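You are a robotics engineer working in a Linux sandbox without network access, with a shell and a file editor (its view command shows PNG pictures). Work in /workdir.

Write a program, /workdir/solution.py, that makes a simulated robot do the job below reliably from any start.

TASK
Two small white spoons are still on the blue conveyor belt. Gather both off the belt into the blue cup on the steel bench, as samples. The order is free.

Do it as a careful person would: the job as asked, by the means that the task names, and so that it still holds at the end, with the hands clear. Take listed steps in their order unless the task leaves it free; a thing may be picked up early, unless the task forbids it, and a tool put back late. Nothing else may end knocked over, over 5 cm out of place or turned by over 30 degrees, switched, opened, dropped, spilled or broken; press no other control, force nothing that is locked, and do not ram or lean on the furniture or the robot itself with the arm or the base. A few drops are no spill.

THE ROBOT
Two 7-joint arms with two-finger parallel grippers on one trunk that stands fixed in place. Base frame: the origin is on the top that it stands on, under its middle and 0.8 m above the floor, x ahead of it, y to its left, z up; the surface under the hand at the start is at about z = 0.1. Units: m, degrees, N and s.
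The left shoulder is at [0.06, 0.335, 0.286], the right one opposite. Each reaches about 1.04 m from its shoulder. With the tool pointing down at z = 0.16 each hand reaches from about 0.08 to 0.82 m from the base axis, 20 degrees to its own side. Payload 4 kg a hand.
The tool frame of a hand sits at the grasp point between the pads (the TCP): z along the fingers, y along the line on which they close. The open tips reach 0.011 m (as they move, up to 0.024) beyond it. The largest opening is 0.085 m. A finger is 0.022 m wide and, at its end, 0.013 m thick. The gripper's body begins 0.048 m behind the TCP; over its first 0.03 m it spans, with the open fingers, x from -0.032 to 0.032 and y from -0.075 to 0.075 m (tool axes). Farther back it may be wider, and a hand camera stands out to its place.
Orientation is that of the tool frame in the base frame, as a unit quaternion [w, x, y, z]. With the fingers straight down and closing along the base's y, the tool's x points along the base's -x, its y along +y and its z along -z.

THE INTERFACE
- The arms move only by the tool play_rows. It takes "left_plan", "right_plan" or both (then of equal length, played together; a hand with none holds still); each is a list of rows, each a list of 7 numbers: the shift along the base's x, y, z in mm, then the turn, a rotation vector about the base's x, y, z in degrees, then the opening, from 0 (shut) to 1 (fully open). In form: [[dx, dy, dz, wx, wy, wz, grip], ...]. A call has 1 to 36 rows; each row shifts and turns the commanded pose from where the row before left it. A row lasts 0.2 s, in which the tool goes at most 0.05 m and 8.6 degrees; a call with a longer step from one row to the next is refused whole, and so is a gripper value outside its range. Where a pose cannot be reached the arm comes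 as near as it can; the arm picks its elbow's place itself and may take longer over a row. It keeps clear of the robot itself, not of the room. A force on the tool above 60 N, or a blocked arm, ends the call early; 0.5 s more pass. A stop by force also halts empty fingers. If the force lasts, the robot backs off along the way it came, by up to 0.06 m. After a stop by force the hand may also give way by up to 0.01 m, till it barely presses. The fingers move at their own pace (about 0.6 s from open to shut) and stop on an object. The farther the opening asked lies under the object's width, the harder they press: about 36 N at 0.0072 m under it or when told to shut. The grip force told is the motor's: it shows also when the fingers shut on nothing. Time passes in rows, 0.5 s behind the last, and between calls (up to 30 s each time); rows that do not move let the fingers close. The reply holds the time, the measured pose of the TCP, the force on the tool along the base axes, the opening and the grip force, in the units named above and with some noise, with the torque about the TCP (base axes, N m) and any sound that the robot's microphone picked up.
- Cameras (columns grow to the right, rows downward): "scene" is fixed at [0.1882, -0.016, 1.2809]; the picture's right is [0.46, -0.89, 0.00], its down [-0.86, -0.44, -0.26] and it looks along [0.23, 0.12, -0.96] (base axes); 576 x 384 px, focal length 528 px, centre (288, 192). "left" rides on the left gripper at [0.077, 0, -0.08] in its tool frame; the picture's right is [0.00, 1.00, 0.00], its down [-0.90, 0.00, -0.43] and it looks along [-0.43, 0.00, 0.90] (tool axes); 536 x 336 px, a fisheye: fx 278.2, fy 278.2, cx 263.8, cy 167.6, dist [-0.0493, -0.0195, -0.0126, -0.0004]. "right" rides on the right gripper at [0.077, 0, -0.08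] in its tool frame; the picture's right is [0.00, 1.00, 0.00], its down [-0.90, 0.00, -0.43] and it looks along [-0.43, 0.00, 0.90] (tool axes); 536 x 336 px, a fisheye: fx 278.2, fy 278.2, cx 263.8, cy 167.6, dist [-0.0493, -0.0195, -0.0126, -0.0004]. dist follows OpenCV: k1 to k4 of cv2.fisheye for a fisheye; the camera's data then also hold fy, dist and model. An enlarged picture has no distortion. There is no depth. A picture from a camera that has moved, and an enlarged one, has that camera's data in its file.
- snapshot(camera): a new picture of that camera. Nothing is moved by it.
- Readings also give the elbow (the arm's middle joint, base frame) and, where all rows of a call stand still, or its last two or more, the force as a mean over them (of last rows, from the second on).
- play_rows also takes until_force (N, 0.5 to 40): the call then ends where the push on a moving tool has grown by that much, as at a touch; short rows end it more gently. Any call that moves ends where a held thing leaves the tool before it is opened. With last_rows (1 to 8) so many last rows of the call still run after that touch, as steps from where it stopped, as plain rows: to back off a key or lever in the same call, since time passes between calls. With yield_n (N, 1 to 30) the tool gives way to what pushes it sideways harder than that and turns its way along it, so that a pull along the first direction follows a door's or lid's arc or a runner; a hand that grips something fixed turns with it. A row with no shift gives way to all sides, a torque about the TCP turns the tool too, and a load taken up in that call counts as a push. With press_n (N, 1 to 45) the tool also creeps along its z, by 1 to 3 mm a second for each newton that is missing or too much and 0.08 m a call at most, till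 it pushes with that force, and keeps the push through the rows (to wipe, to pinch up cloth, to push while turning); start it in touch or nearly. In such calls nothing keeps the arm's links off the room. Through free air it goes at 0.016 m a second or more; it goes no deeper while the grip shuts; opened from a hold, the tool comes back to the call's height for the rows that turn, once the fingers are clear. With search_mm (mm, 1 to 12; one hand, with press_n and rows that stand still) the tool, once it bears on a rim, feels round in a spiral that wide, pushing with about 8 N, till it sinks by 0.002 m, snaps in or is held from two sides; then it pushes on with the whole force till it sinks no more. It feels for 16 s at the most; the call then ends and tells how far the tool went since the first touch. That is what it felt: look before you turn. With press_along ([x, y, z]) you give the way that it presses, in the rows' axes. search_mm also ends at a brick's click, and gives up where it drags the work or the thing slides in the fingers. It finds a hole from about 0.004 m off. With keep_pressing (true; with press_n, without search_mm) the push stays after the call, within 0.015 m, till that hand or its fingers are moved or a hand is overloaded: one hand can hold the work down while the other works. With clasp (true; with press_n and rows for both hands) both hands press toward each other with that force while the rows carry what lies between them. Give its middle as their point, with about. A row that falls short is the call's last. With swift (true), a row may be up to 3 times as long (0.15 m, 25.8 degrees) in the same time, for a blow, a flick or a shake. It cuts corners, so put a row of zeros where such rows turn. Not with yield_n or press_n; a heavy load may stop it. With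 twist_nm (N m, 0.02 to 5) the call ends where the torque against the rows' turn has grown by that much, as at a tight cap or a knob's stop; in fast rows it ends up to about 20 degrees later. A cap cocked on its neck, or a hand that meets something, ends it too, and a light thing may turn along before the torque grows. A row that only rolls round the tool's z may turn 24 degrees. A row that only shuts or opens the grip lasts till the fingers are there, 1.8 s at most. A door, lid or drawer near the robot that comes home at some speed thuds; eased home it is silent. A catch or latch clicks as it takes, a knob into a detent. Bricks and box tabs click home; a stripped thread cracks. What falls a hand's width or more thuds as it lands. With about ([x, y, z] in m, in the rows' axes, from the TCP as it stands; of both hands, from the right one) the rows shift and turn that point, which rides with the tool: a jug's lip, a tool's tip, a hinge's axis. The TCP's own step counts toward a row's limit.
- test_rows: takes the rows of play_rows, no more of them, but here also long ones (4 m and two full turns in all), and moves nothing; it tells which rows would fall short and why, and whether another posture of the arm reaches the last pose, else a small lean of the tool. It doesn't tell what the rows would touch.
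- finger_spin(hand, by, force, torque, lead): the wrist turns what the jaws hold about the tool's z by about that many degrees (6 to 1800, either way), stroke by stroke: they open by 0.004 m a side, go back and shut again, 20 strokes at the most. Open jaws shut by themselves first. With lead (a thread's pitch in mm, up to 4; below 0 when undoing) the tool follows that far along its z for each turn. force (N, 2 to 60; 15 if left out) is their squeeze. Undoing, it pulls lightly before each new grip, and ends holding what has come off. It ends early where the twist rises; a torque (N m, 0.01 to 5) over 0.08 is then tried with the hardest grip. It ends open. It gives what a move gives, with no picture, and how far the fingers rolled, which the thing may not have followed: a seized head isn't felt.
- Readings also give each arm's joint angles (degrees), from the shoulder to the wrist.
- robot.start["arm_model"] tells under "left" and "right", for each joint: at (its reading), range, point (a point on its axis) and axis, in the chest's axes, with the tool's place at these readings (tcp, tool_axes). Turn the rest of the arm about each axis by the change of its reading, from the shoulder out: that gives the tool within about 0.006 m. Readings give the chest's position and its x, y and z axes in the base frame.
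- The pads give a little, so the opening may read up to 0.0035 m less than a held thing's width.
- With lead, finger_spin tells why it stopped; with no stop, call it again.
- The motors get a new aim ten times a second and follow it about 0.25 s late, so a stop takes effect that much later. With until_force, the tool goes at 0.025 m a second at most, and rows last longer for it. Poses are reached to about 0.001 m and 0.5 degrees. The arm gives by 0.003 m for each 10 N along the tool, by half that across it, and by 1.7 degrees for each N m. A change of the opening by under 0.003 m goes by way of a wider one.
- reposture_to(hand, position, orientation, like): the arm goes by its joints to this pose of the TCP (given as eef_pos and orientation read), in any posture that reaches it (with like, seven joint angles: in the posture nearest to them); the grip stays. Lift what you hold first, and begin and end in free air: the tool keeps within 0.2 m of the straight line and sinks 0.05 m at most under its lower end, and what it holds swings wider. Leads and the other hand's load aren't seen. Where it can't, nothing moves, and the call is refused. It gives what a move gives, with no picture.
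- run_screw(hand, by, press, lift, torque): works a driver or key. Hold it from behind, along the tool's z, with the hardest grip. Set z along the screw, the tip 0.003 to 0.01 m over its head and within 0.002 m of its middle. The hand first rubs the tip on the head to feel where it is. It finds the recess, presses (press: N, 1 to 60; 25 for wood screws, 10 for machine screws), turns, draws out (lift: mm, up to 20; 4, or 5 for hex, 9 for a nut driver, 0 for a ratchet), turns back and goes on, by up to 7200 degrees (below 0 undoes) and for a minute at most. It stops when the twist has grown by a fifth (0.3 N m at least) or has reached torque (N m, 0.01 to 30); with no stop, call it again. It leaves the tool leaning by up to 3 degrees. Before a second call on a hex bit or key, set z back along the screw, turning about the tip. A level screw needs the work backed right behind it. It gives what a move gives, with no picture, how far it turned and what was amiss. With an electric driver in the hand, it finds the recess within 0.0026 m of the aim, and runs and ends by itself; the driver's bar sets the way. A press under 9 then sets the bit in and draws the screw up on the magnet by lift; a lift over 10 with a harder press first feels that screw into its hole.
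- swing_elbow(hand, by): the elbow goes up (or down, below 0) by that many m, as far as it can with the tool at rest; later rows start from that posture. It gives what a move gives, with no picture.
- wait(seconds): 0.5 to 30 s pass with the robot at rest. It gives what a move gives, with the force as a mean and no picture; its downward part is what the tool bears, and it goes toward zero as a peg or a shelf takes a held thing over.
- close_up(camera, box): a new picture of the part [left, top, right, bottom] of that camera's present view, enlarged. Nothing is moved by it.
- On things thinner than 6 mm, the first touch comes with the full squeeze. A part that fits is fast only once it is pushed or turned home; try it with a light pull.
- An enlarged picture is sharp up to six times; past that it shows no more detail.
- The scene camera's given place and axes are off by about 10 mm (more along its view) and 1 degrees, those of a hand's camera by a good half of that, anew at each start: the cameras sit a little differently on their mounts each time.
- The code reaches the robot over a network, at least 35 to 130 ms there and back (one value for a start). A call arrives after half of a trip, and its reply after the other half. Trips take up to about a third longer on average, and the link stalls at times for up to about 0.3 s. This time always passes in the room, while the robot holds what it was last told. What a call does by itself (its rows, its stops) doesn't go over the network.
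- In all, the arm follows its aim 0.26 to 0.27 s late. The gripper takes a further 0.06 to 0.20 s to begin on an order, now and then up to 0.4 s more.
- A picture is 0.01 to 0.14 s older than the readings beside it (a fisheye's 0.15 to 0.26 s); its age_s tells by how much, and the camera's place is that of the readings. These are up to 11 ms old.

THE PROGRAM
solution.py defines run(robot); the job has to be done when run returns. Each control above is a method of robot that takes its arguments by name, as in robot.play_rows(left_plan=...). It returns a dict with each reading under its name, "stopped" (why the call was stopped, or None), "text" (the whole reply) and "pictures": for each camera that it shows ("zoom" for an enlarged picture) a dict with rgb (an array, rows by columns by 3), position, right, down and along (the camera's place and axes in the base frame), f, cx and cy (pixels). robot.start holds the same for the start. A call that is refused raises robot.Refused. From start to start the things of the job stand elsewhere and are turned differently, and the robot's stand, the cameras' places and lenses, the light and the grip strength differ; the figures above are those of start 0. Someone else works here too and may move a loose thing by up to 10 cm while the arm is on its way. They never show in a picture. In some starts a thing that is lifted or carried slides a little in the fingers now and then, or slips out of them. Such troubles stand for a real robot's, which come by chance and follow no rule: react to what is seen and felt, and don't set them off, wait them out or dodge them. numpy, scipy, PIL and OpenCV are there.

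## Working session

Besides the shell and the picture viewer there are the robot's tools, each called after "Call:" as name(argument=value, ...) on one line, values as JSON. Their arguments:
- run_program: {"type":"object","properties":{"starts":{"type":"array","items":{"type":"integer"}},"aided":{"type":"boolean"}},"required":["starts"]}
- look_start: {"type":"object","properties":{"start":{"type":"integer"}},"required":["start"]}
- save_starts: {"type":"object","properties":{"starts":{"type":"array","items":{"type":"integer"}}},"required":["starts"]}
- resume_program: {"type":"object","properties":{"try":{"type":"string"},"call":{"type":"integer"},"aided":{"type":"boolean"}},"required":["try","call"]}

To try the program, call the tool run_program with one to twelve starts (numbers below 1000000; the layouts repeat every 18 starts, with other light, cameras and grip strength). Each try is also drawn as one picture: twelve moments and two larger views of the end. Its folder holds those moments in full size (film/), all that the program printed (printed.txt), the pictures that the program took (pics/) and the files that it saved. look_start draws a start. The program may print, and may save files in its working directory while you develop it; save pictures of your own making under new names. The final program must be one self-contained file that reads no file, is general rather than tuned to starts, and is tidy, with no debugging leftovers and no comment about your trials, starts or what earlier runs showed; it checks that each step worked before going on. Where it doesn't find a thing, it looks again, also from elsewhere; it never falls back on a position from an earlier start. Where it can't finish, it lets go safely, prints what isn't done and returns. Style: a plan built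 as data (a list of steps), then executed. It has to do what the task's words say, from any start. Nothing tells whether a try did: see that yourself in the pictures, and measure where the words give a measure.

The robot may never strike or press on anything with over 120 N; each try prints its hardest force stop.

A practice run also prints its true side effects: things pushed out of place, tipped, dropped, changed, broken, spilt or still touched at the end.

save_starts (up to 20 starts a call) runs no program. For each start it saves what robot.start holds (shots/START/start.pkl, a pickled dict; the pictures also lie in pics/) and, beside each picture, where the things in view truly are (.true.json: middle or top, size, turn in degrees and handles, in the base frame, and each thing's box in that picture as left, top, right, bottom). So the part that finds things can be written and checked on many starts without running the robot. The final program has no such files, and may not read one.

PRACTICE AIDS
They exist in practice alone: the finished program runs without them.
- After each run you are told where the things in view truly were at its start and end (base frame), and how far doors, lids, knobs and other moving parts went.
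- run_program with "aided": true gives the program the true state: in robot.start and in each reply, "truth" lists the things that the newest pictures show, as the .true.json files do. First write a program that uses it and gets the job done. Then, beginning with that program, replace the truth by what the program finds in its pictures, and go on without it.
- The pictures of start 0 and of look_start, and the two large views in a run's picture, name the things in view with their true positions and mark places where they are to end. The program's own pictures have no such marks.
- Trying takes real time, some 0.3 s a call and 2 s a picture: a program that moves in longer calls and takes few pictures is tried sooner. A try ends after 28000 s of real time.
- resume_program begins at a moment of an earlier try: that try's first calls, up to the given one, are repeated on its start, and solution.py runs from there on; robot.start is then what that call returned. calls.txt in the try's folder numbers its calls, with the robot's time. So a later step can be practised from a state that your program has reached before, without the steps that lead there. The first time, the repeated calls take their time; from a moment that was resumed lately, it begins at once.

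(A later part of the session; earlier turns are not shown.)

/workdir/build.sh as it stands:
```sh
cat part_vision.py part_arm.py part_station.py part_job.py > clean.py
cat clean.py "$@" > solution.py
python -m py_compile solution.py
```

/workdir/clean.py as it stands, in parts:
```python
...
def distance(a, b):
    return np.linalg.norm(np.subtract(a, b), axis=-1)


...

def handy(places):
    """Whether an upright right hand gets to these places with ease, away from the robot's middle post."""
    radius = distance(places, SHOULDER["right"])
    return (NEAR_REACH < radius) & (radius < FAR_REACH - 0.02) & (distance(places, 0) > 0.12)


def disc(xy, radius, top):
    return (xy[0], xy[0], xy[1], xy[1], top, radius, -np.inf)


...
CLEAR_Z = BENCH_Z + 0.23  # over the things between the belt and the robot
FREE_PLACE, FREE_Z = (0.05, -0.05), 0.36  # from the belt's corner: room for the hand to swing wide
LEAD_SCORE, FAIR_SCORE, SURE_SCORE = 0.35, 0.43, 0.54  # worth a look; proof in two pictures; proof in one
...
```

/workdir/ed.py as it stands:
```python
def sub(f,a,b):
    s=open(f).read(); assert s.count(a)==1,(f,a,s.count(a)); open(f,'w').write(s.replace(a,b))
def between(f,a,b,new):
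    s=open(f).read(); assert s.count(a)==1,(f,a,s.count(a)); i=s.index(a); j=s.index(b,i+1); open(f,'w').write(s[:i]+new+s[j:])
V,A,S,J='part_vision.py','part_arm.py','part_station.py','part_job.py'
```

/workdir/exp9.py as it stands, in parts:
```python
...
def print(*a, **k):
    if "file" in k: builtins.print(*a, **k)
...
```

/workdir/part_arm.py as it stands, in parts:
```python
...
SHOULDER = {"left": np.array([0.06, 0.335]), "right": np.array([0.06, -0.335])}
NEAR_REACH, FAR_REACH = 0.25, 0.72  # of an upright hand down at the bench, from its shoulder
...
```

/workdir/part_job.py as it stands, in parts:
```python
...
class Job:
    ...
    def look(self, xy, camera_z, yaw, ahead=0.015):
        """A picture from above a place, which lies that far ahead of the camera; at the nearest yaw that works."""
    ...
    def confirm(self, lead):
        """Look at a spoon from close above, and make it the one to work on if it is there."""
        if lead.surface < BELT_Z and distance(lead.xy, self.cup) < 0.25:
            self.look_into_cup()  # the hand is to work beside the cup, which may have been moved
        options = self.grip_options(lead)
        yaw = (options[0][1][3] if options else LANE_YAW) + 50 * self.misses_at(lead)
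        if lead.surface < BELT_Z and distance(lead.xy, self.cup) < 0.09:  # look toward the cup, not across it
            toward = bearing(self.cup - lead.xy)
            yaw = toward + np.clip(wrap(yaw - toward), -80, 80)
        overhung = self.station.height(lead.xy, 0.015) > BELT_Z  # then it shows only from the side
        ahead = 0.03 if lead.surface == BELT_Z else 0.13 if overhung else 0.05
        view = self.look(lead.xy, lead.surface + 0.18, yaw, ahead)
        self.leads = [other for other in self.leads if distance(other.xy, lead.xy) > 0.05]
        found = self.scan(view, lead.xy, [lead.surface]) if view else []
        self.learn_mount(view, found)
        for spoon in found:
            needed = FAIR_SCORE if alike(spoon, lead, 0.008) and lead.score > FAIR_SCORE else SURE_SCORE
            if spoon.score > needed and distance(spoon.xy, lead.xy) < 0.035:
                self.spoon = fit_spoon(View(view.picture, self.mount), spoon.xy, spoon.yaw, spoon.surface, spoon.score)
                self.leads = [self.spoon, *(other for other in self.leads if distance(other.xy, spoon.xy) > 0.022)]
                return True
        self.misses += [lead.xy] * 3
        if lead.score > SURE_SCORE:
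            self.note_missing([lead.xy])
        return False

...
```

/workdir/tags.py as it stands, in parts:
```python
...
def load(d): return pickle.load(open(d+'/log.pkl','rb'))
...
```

```bash
cd /workdir; python - <<'E'
from ed import *
between(S,'def handy(places):','\n\ndef disc','''def handy(places):
    """Whether an upright right hand gets to these places with ease, away from the middle post and the left arm."""
    radius = distance(places, SHOULDER["right"])
    return ((NEAR_REACH < radius) & (radius < FAR_REACH - 0.02)
            & (distance(places, 0) > 0.12) & (distance(places, SHOULDER["left"]) > 0.17))
''')
sub(J,"view = self.look(lead.xy, lead.surface + 0.18, yaw, ahead)","view = self.look(lead.xy, lead.surface + 0.18, yaw, ahead) or self.look(lead.xy, 0.31, yaw, 0.12)")
E
sh build.sh; f=runs/041_start260/trace.txt; n=$(grep -n "HITCH dropped" $f | head -1 | cut -d: -f1); sed -n "$n,$((n+125))p" $f | grep -v "test:" | cut -c1-175 | sed 's/(\[0.159.*//' 
```

```text
  HITCH dropped
  end carry_spoon cpu 0.2 leads [] cup [ 0.1583 -0.0128] white 0.0 in 0
count_cup
   78.5 r n5 [0.1585, -0.0765, 0.208] w 0.0852 j7 16.4 F [0.5, 0.8, 0.4]  
   79.7 r n3 [0.1582, -0.0745, 0.2112] w 0.0852 j7 16.1 F [0.2, -0.3, 0.2]  
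   snap 13 right [([0.153, -0.067, 0.003], -4.0, 180), 
  end count_cup cpu 1.5 leads [] cup [ 0.1594 -0.013 ] white 0.0 in 0
find_spoon
   83.2 r n6 [0.1573, -0.0316, 0.2314] w 0.0852 j7 9.0 F [-0.7, -0.1, 0.1]  
   snap 14 right [([0.153, -0.067, 0.003], -4.0, 180), 
   87.0 r n8 [0.2386, -0.0857, 0.2291] w 0.0852 j7 30.2 F [-0.1, -0.5, 0.3]  
   snap 15 right [([0.153, -0.067, 0.003], -4.0, 180), 
   90.9 r n8 [0.1599, 0.0007, 0.2294] w 0.0852 j7 4.2 F [0.6, 0.1, -0.8]  
   snap 16 right [([0.153, -0.067, 0.003], -4.0, 180), 
   97.2 r n20 [0.1483, -0.019, 0.2308] w 0.0852 j7 104.4 F [0.7, -0.1, 0.1]  
   snap 17 right [([0.153, -0.067, 0.003], -4.0, 180), 
confirm (array([ 0.152, -0.066]), 356, 0.0, 0.48)
   103.4 r n20 [0.1589, -0.0738, 0.2094] w 0.0852 j7 14.2 F [-0.4, -0.3, -0.4]  
   snap 18 right [([0.153, -0.067, 0.003], -4.0, 180), 
   107.8 r n17 [0.1796, -0.065, 0.1014] w 0.0852 j7 70.3 F [-0.6, 0.6, 0.5]  
   snap 19 right [([0.153, -0.067, 0.003], -4.0, 180), 
  end confirm cpu 2.0 leads ['0.154 -0.067 358 z0 D 0.44'] cup [ 0.1595 -0.013 ] white 0.0 in 0
slide_spoon
  HITCH the spoon lies where the fingers cannot get at it
  end slide_spoon cpu 4.8 leads ['0.154 -0.067 358 z0 D 0.44'] cup [ 0.1595 -0.013 ] white 0.0 in 0
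count_cup
find_spoon
   118.7 r n17 [0.1576, -0.0307, 0.2289] w 0.0852 j7 7.6 F [0.1, 0.3, -0.3]  
   snap 20 right [([0.153, -0.067, 0.003], -4.0, 180), 
confirm (array([ 0.154, -0.067]), 359, 0.0, 0.44)
   122.7 r n6 [0.1588, -0.0756, 0.2116] w 0.0852 j7 15.9 F [-0.5, 0.6, 0.2]  
   snap 21 right [([0.153, -0.067, 0.003], -4.0, 180), 
   127.1 r n17 [0.1801, -0.0642, 0.1] w 0.0852 j7 74.0 F [0.7, -0.5, -1.1]  
   snap 22 right [([0.153, -0.067, 0.003], -4.0, 180), 
  end confirm cpu 2.2 leads ['0.154 -0.067 358 z0 D 0.47'] cup [ 0.1595 -0.0128] white 0.0 in 0
slide_spoon
   135.7 r n4 [0.1805, -0.0644, 0.1112] w 0.0852 j7 75.5 F [0.2, 0.9, -0.1]  
   139.1 r n14 [0.1764, -0.0757, 0.1113] w 0.0 j7 8.1 F [-0.7, -0.9, 0.2]  
   142.7 r n15 [0.1756, -0.0739, 0.049] w 0.0 j7 4.4 F [-0.1, 0.5, -0.7] {'until_force': 5} 
   144.9 r n8 [0.1495, -0.074, 0.0494] w 0.0 j7 0.2 F [0.6, -0.2, -1.0] {'until_force': 3} 
   146.2 r n12 [0.149, -0.0742, 0.045] w 0.0 j7 -0.2 F [-0.5, -0.5, 2.0] {'until_force': 3} stopped in row 4 (right hand): the force on the tool changed by as muc
  HITCH the fingertips did not land where the spoon lies
  end slide_spoon cpu 5.0 leads ['0.154 -0.067 358 z0 D 0.47'] cup [ 0.1595 -0.0128] white 0.0 in 0
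count_cup
find_spoon
   148.0 r n5 [0.1497, -0.0759, 0.1006] w 0.0 j7 -2.5 F [0.0, -0.5, -0.4]  
   149.6 r n5 [0.159, -0.0268, 0.2305] w 0.0846 j7 10.8 F [0.0, -0.6, 0.3]  
   150.8 r n3 [0.1587, -0.0299, 0.2298] w 0.0846 j7 10.7 F [-0.3, 0.8, 0.3]  
   snap 23 right [([0.153, -0.067, 0.003], -4.0, 180), 
confirm (array([ 0.154, -0.067]), 359, 0.0, 0.47)
   154.3 r n7 [0.1593, -0.0759, 0.2106] w 0.0846 j7 18.5 F [-1.2, 0.1, 0.2]  
   snap 24 right [([0.153, -0.067, 0.003], -4.0, 180), 
   158.9 r n18 [0.18, -0.0637, 0.1004] w 0.0846 j7 88.0 F [0.4, -0.6, 0.0]  
   snap 25 right [([0.153, -0.067, 0.003], -4.0, 180), 
  end confirm cpu 1.6 leads [] cup [ 0.1594 -0.013 ] white 0.0 in 0
   164.9 r n18 [0.2388, -0.0879, 0.2299] w 0.0846 j7 32.0 F [0.3, -0.3, 0.8]  
   snap 26 right [([0.153, -0.067, 0.003], -4.0, 180), 
   168.7 r n8 [0.1592, -0.0007, 0.2294] w 0.0846 j7 5.7 F [-0.4, -0.2, -0.1]  
   snap 27 right [([0.153, -0.067, 0.003], -4.0, 180), 
   175.1 r n20 [0.1489, -0.019, 0.2299] w 0.0846 j7 113.2 F [-0.6, 0.3, 0.5]  
   snap 28 right [([0.153, -0.067, 0.003], -4.0, 180), 
   184.6 r n35 [0.1707, -0.0193, 0.2298] w 0.0846 j7 -105.0 F [0.2, 0.2, -0.2]  
   snap 29 right [([0.153, -0.067, 0.003], -4.0, 180), 
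   192.5 r n27 [0.4972, -0.5075, 0.3005] w 0.0846 j7 155.5 F [0.1, -0.7, 0.0]  
   snap 30 right [([0.153, -0.067, 0.003], -4.0, 180), 
   196.0 r n12 [0.5856, -0.3505, 0.2986] w 0.0846 j7 84.7 F [0.1, -0.5, 0.0]  
   snap 31 right [([0.153, -0.067, 0.003], -4.0, 180), 
   200.4 r n16 [0.5809, -0.4636, 0.3003] w 0.0846 j7 15.1 F [-0.3, -0.5, -0.4]  
   snap 32 right [([0.153, -0.067, 0.003], -4.0, 180), 
   204.8 r n16 [0.2842, -0.2079, 0.2315] w 0.0846 j7 63.4 F [-0.6, 0.4, 1.4]  
   snap 33 right [([0.153, -0.067, 0.003], -4.0, 180), 
   209.0 r n10 [0.4883, -0.212, 0.2286] w 0.0846 j7 64.9 F [0.2, -0.3, -0.3]  
   snap 34 right [([0.153, -0.067, 0.003], -4.0, 180), 
   215.6 r n12 [0.2138, -0.0374, 0.2312] w 0.0846 j7 19.5 F [-0.9, 0.0, 0.6]  
   snap 35 right [([0.153, -0.067, 0.003], -4.0, 180), 
   220.1 r n9 [0.087, -0.1799, 0.2294] w 0.0846 j7 30.2 F [-0.8, -0.5, -0.5]  
   snap 36 right [([0.153, -0.067, 0.003], -4.0, 180), 
  HITCH no spoon was found outside the cup
count_cup
   226.6 r n8 [0.1589, -0.0763, 0.2107] w 0.0846 j7 16.8 F [-0.3, 0.3, -0.1]  
   snap 37 right [([0.153, -0.067, 0.003], -4.0, 180), 
  end count_cup cpu 1.6 leads ['0.152 -0.066 356 z0 D 0.49'] cup [ 0.1594 -0.0136] white 0.0 in 0
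find_spoon
   233.8 r n24 [0.1666, 0.0026, 0.2282] w 0.0846 j7 139.1 F [1.0, -0.6, -0.3]  
   snap 38 right [([0.153, -0.067, 0.003], -4.0, 180), 
confirm (array([ 0.152, -0.066]), 356, 0.0, 0.49)
   240.9 r n24 [0.1598, -0.0756, 0.2088] w 0.0846 j7 17.6 F [0.8, -0.1, -1.1]  
   snap 39 right [([0.153, -0.067, 0.003], -4.0, 180), 
   245.6 r n19 [0.1258, -0.0575, 0.1016] w 0.0846 j7 -106.8 F [0.0, 0.0, -0.9]  
   snap 40 right [([0.153, -0.067, 0.003], -4.0, 180), 
  end confirm cpu 1.5 leads [] cup [ 0.1593 -0.0132] white 0.0 in 0
   250.7 r n14 [0.2393, -0.0538, 0.2311] w 0.0846 j7 -146.7 F [-0.1, -0.1, -0.4]  
   snap 41 right [([0.153, -0.067, 0.003], -4.0, 180), 
   260.5 r n36 [0.1477, -0.0145, 0.23] w 0.0846 j7 96.9 F [-0.1, -0.2, -0.1]  
   261.5 r n2 [0.1478, -0.0145, 0.2301] w 0.0846 j7 96.8 F [0.4, -0.1, -0.5]  
   snap 42 right [([0.153, -0.067, 0.003], -4.0, 180), 
   270.8 r n35 [0.1647, -0.0235, 0.2298] w 0.0846 j7 -132.5 F [0.4, -0.5, 0.1]  
   snap 43 right [([0.153, -0.067, 0.003], -4.0, 180), 
   277.1 r n20 [0.1675, -0.0027, 0.2307] w 0.0846 j7 -18.1 F [-0.4, -0.6, -0.2]  
   snap 44 right [([0.153, -0.067, 0.003], -4.0, 180), 
   285.2 r n28 [0.4811, -0.4, 0.2979] w 0.0846 j7 -107.3 F [0.6, 0.5, 0.3]  
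   snap 45 right [([0.153, -0.067, 0.003], -4.0, 180), 
   293.6 r n36 [0.6506, -0.312, 0.3025] w 0.0846 j7 137.5 F [0.4, -0.4, -0.4]  
   294.9 r n3 [0.6503, -0.312, 0.3026] w 0.0846 j7 137.4 F [-0.2, -0.5, 0.4]  
```

```bash
cd /workdir; sh build.sh harness.py; awk 'length>120' clean.py
```

```text
(no output)
```

Call:
run_program(starts=[275,260,5], aided=true)

```text
start 275: the program ran to its end; ended at 158 s after 106 calls; force stops 0; side effects: none; picture: runs/043_start275/film.png
truly, at the start (base frame, m): plastic spoon middle [0.587, -0.388, 0.103], turned 22.0 degrees; sample cup middle [0.109, -0.061, 0.028], turned -7.0 degrees; plastic spoon middle [0.687, -0.468, 0.103], turned -14.0 degrees; pressure knob middle [0.55, 0.134, 0.232], turned to 180.0 degrees (shut 0.0, open 180.0); measuring wheel middle [0.365, -0.306, 0.132], turned to -0.0 degrees (shut 0.0, open 360.0); encoder arm middle [0.381, -0.269, 0.129], turned to -0.0 degrees (shut 0.0, open 100.0); air shut-off valve middle [0.55, 0.2, 0.231], turned to 90.0 degrees (shut 0.0, open 90.0); catch tray middle [0.304, -0.471, 0.025], turned -90.0 degrees; tub lid middle [0.35, 0.005, 0.056], turned -90.0 degrees; scorched spoon middle [0.379, -0.745, 0.007], turned -93.0 degrees; batch tub middle [0.35, 0.005, 0.029], turned -90.0 degrees; condensate cup middle [0.55, 0.139, 0.035], turned -90.0 degrees; inspection dish middle [0.345, -0.775, 0.008], turned -90.0 degrees; air hose middle [0.821, -0.025, 0.151]; scorched spoon middle [0.314, -0.806, 0.007], turned 86.0 degrees; scrap cup middle [0.225, -0.785, 0.028], turned -90.0 degrees
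truly, at the end (base frame, m): plastic spoon middle [0.109, -0.061, 0.007], turned 1.0 degrees; sample cup middle [0.109, -0.061, 0.028], turned -7.0 degrees; plastic spoon middle [0.098, -0.064, 0.014], turned 79.0 degrees; measuring wheel middle [0.365, -0.306, 0.132], turned to -0.0 degrees (shut 0.0, open 360.0); encoder arm middle [0.381, -0.269, 0.129], turned to -0.0 degrees (shut 0.0, open 100.0); catch tray middle [0.304, -0.471, 0.025], turned -90.0 degrees; sensor cable middle [0.692, -0.803, 0.14]; spray bottle trigger middle [0.568, 0.384, 0.225], turned to -0.0 degrees (shut 0.0, open 20.0)
truly, parts that move: pressure knob turns from 0 (shut) to 180 (open) degrees: 180 at the start, 180 to 180 on the way, 180 at the end; measuring wheel turns from 0 (shut) to 360 (open) degrees: -0 at the start, -0 to -0 on the way, -0 at the end; encoder arm turns from 0 (shut) to 100 (open) degrees: -0 at the start, -0 to -0 on the way, -0 at the end; air shut-off valve turns from 0 (shut) to 90 (open) degrees: 90 at the start, 90 to 90 on the way, 90 at the end; spray bottle trigger turns from 0 (shut) to 20 (open) degrees: -0 at the start, -0 to -0 on the way, -0 at the end; main switch turns from 0 (shut) to 90 (open) degrees: 90 at the start, 90 to 90 on the way, 90 at the end; front pusher slides from 0 (shut) to 60 (open) mm: 0 at the start, 0 to 0 on the way, 0 at the end; tare key slides from 0 (shut) to 2 (open) mm: -0 at the start, -0 to -0 on the way, -0 at the end
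put spoon 2 in the cup: the spoon slipped out of the fingers
Both spoons are in the cup and the belt is clear.

start 260: the program ran to its end; ended at 130 s after 84 calls; force stops 0; side effects: none; picture: runs/043_start260/film.png
truly, at the start (base frame, m): plastic spoon middle [0.587, -0.388, 0.103], turned 22.0 degrees; sample cup middle [0.159, -0.013, 0.028], turned 175.0 degrees; plastic spoon middle [0.571, -0.483, 0.103], turned 139.0 degrees; pressure knob middle [0.55, 0.134, 0.232], turned to 180.0 degrees (shut 0.0, open 180.0); air shut-off valve middle [0.55, 0.2, 0.231], turned to 90.0 degrees (shut 0.0, open 90.0); encoder arm middle [0.381, -0.269, 0.129], turned to -0.0 degrees (shut 0.0, open 100.0); scorched spoon middle [0.379, -0.745, 0.007], turned -93.0 degrees; tub lid middle [0.35, 0.005, 0.056], turned -90.0 degrees; air hose middle [0.821, -0.025, 0.151]; valve cable middle [0.783, -0.02, 0.088]; inspection dish middle [0.345, -0.775, 0.008], turned -90.0 degrees; measuring wheel middle [0.365, -0.306, 0.132], turned to -0.0 degrees (shut 0.0, open 360.0); catch tray middle [0.304, -0.471, 0.025], turned -90.0 degrees; condensate cup middle [0.55, 0.139, 0.035], turned -90.0 degrees; batch tub middle [0.35, 0.005, 0.029], turned -90.0 degrees; main switch middle [0.371, -0.905, 0.082], turned to 90.0 degrees (shut 0.0, open 90.0)
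truly, at the end (base frame, m): plastic spoon middle [0.151, -0.01, 0.013], turned 4.0 degrees; sample cup middle [0.159, -0.013, 0.028], turned 175.0 degrees; plastic spoon middle [0.158, -0.011, 0.008], turned 99.0 degrees; measuring wheel middle [0.365, -0.306, 0.132], turned to -0.0 degrees (shut 0.0, open 360.0); encoder arm middle [0.381, -0.269, 0.129], turned to -0.0 degrees (shut 0.0, open 100.0); catch tray middle [0.304, -0.471, 0.025], turned -90.0 degrees; sensor cable middle [0.692, -0.803, 0.14]
truly, parts that move: pressure knob turns from 0 (shut) to 180 (open) degrees: 180 at the start, 180 to 180 on the way, 180 at the end; air shut-off valve turns from 0 (shut) to 90 (open) degrees: 90 at the start, 90 to 90 on the way, 90 at the end; encoder arm turns from 0 (shut) to 100 (open) degrees: -0 at the start, -0 to -0 on the way, -0 at the end; measuring wheel turns from 0 (shut) to 360 (open) degrees: -0 at the start, -0 to -0 on the way, -0 at the end; main switch turns from 0 (shut) to 90 (open) degrees: 90 at the start, 90 to 90 on the way, 90 at the end; speed dial turns from 0 (shut) to 120 (open) degrees: 0 at the start, 0 to 0 on the way, 0 at the end; start button slides from 0 (shut) to 4 (open) mm: -0 at the start, -0 to -0 on the way, -0 at the end; direction switch turns from 0 (shut) to 60 (open) degrees: 0 at the start, 0 to 0 on the way, 0 at the end
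Both spoons are in the cup and the belt is clear.

start 5: the program ran to its end; ended at 150 s after 101 calls; force stops 0; side effects: none; picture: runs/043_start5/film.png
truly, at the start (base frame, m): plastic spoon middle [0.587, -0.388, 0.103], turned 22.0 degrees; sample cup middle [0.109, -0.061, 0.028], turned -7.0 degrees; plastic spoon middle [0.687, -0.468, 0.103], turned -14.0 degrees; pressure knob middle [0.55, 0.134, 0.232], turned to 180.0 degrees (shut 0.0, open 180.0); encoder arm middle [0.381, -0.269, 0.129], turned to -0.0 degrees (shut 0.0, open 100.0); measuring wheel middle [0.365, -0.306, 0.132], turned to -0.0 degrees (shut 0.0, open 360.0); tub lid middle [0.35, 0.005, 0.056], turned -90.0 degrees; air shut-off valve middle [0.55, 0.2, 0.231], turned to 90.0 degrees (shut 0.0, open 90.0); batch tub middle [0.35, 0.005, 0.029], turned -90.0 degrees; catch tray middle [0.304, -0.471, 0.025], turned -90.0 degrees; condensate cup middle [0.55, 0.139, 0.035], turned -90.0 degrees; valve cable middle [0.783, -0.02, 0.088]; air hose middle [0.821, -0.025, 0.151]; bench scale middle [0.28, 0.15, 0.021], turned -90.0 degrees; tare key middle [0.212, 0.107, 0.036], slid to -0.0 (shut 0.0, open 0.002); scorched spoon middle [0.379, -0.745, 0.007], turned -93.0 degrees
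truly, at the end (base frame, m): plastic spoon middle [0.114, -0.069, 0.011], turned 0.0 degrees; sample cup middle [0.109, -0.061, 0.028], turned -7.0 degrees; plastic spoon middle [0.104, -0.054, 0.008], turned 45.0 degrees; measuring wheel middle [0.365, -0.306, 0.132], turned to -0.0 degrees (shut 0.0, open 360.0); encoder arm middle [0.381, -0.269, 0.129], turned to -0.0 degrees (shut 0.0, open 100.0); catch tray middle [0.304, -0.471, 0.025], turned -90.0 degrees; sensor cable middle [0.692, -0.803, 0.14]; spray bottle trigger middle [0.568, 0.384, 0.225], turned to -0.0 degrees (shut 0.0, open 20.0); scorched spoon middle [0.379, -0.745, 0.007], turned -93.0 degrees
truly, parts that move: pressure knob turns from 0 (shut) to 180 (open) degrees: 180 at the start, 180 to 180 on the way, 180 at the end; encoder arm turns from 0 (shut) to 100 (open) degrees: -0 at the start, -0 to -0 on the way, -0 at the end; measuring wheel turns from 0 (shut) to 360 (open) degrees: -0 at the start, -0 to -0 on the way, -0 at the end; air shut-off valve turns from 0 (shut) to 90 (open) degrees: 90 at the start, 90 to 90 on the way, 90 at the end; tare key slides from 0 (shut) to 2 (open) mm: -0 at the start, -0 to -0 on the way, -0 at the end; spray bottle trigger turns from 0 (shut) to 20 (open) degrees: -0 at the start, -0 to -0 on the way, -0 at the end; main switch turns from 0 (shut) to 90 (open) degrees: 90 at the start, 90 to 90 on the way, 90 at the end; front pusher slides from 0 (shut) to 60 (open) mm: 0 at the start, 0 to 0 on the way, 0 at the end
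put spoon 1 in the cup: the spoon is no longer where it was
Both spoons are in the cup and the belt is clear.
```

```bash
cd /workdir; for s in 275 260 5; do echo == $s; grep -B3 -A3 REPOSTURE runs/043_start$s/trace.txt | cut -c1-200; grep -c "test:" runs/043_start$s/trace.txt; done; python - <<'E'
import pickle, numpy as np, glob
for d in sorted(glob.glob('runs/043*/log.pkl')):
    log=pickle.load(open(d,'rb')); Q=np.array([(last or r)['right_joint angles'] for _,r,last in log])
    print(d[5:-8],len(Q),'start',Q[0,:3].round(),'min',Q.min(0)[:6].round(),'max',Q.max(0)[:6].round())
E
```

```text
== 275
   134.0 r n17 [0.4938, -0.5046, 0.2945] w 0.0852 j7 127.8 F [0.4, 0.0, 0.2]  
   snap 20 right [([0.109, -0.061, 0.007], 1.0, 180), ([0.109, -0.061, 0.028], -7.0, 0), ([0.098, -0.064, 0.014], 79.0, 15)]
   140.4 r n12 [0.3827, -0.3438, 0.3669] w 0.0852 j7 72.9 F [0.9, 0.8, 0.0]  
   REPOSTURE 145.7 [97.2, -16.4, 81.4, 95.7, 16.5, 87.1, 72.9] -> [19.0, 0.7, 21.6, 94.9, 0.3, 84.4, 92.3] [0.3824, -0.3435, 0.367] None
   148.4 r n10 [0.5816, -0.3498, 0.2983] w 0.0852 j7 101.6 F [-0.8, 0.7, 0.8]  
   snap 21 right [([0.109, -0.061, 0.007], 1.0, 180), ([0.109, -0.061, 0.028], -7.0, 0), ([0.098, -0.064, 0.014], 79.0, 15)]
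   157.6 r n17 [0.5757, -0.4627, 0.301] w 0.0852 j7 31.0 F [-0.1, -0.5, 0.8]  
0
== 260
0
== 5
   125.3 r n17 [0.495, -0.506, 0.3001] w 0.0846 j7 121.1 F [-0.1, -0.5, 0.5]  
   snap 20 right [([0.114, -0.069, 0.011], 0.0, 169), ([0.109, -0.061, 0.028], -7.0, 0), ([0.104, -0.054, 0.008], 45.0, 11)]
   132.0 r n12 [0.3831, -0.3429, 0.3603] w 0.0846 j7 58.5 F [0.5, -0.3, 0.0]  
   REPOSTURE 138.8 [104.6, -28.1, 74.2, 96.8, 26.9, 91.1, 58.5] -> [-29.2, 2.3, -27.7, 94.7, 1.1, 83.0, 91.7] [0.3829, -0.3431, 0.3601] None
   141.6 r n10 [0.5823, -0.3512, 0.2992] w 0.0846 j7 81.2 F [-0.5, 0.0, 0.1]  
   snap 21 right [([0.114, -0.069, 0.011], 0.0, 169), ([0.109, -0.061, 0.028], -7.0, 0), ([0.104, -0.054, 0.008], 45.0, 11)]
   149.8 r n16 [0.574, -0.4627, 0.3013] w 0.0846 j7 11.7 F [-0.4, -0.1, -1.1]  
0
043_start260 20 start [-33.  22.  11.] min [-60.   5. -66.  65. -19.  30.] max [ 56.  48.  35. 125.  35.  86.]
043_start275 23 start [ 4. 12. 36.] min [-34. -47. -42.  25. -38.  20.] max [115.  61.  92. 137.  47.  95.]
043_start5 23 start [ 1.  5. 29.] min [-31. -55. -38.  23. -23.  21.] max [116.  62.  81. 137.  56. 103.]
```

```bash
cd /workdir; python - <<'E'
from ed import *
sub(J,"FREE_PLACE, FREE_Z = (0.05, -0.05), 0.36","FREE_PLACE, FREE_Z = (0.12, -0.05), 0.36")
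E
sh build.sh; cmp clean.py solution.py && echo same; awk 'length>120' solution.py; python -m pyflakes solution.py 2>&1 | head; grep -n "open(\|pickle\|truth" solution.py; cp part_*.py bak/; cp solution.py bak/final_a.py; wc -l solution.py; tail -60 solution.py
```

```text
same
python3.13: No module named pyflakes
1165 solution.py
    def put_back(self):
        """Lay a spoon that is still held on the open belt."""
        place = pose(self.station.corner + (0.15, -0.17), BELT_Z + 0.04, LANE_YAW)
        self.move(self.way_to(place) or [self.arm.pose], may_stop=True)
        self.feel(raised(self.arm.pose, -0.2))
        self.move([self.arm.pose], may_stop=True, opening=self.arm.width + 0.01)

    def lift_hand(self):
        self.work_free()
        self.move([stretched(at_least(self.arm.pose, CLEAR_Z + 0.05))], may_stop=True)


# ---------------------------------------------------------------- the plan

Stage = namedtuple("Stage", "aim steps met tries")


def make_plan(job):
    gather = [job.count_cup, job.find_spoon, job.unfold_arm, job.make_room, job.grip_spoon, job.carry_spoon,
              job.release_spoon, job.count_cup]
    return [
        Stage("park the left arm", [job.park_spare_arm], lambda: job.parked, 3),
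        Stage("find the belt", [job.locate_belt], lambda: job.station is not None, 2),
        Stage("survey the belt", [job.survey_belt], lambda: job.surveyed, 3),
        Stage("find the cup", [job.find_cup], lambda: job.white is not None, 3),
        *(Stage(f"put spoon {n} in the cup", gather, lambda n=n: job.in_cup >= n, 24)
          for n in range(1, SPOON_COUNT + 1)),
        Stage("see that no spoon is left on the belt", [job.check_belt, *gather], lambda: job.belt_clear, 4),
    ]


def make_ending(job):
    """What is done whether or not the plan worked out."""
    return [
        Stage("let go", [job.put_back], lambda: not job.holding, 2),
        Stage("lift the hand clear", [job.lift_hand], lambda: job.arm.pose[2] > CLEAR_Z + 0.03, 3),
    ]


def execute(plan, hitches):
    """Work through the stages, starting a stage afresh after a hitch. Gives the aims that were not met."""
    for index, stage in enumerate(plan):
        for _ in range(stage.tries):
            try:
                for step in stage.steps:
                    if not stage.met():
                        step()
            except hitches as hitch:
                print(f"{stage.aim}: {hitch}")
                if isinstance(hitch, Lost):
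                    break
        if not stage.met():
            return [left.aim for left in plan[index:]]
    return []


def run(robot):
    job, hitches = Job(robot), (Hitch, robot.Refused)
    undone = execute(make_plan(job), hitches) + execute(make_ending(job), hitches)
    print("Not done: " + "; ".join(undone) if undone else "Both spoons are in the cup and the belt is clear.")
```

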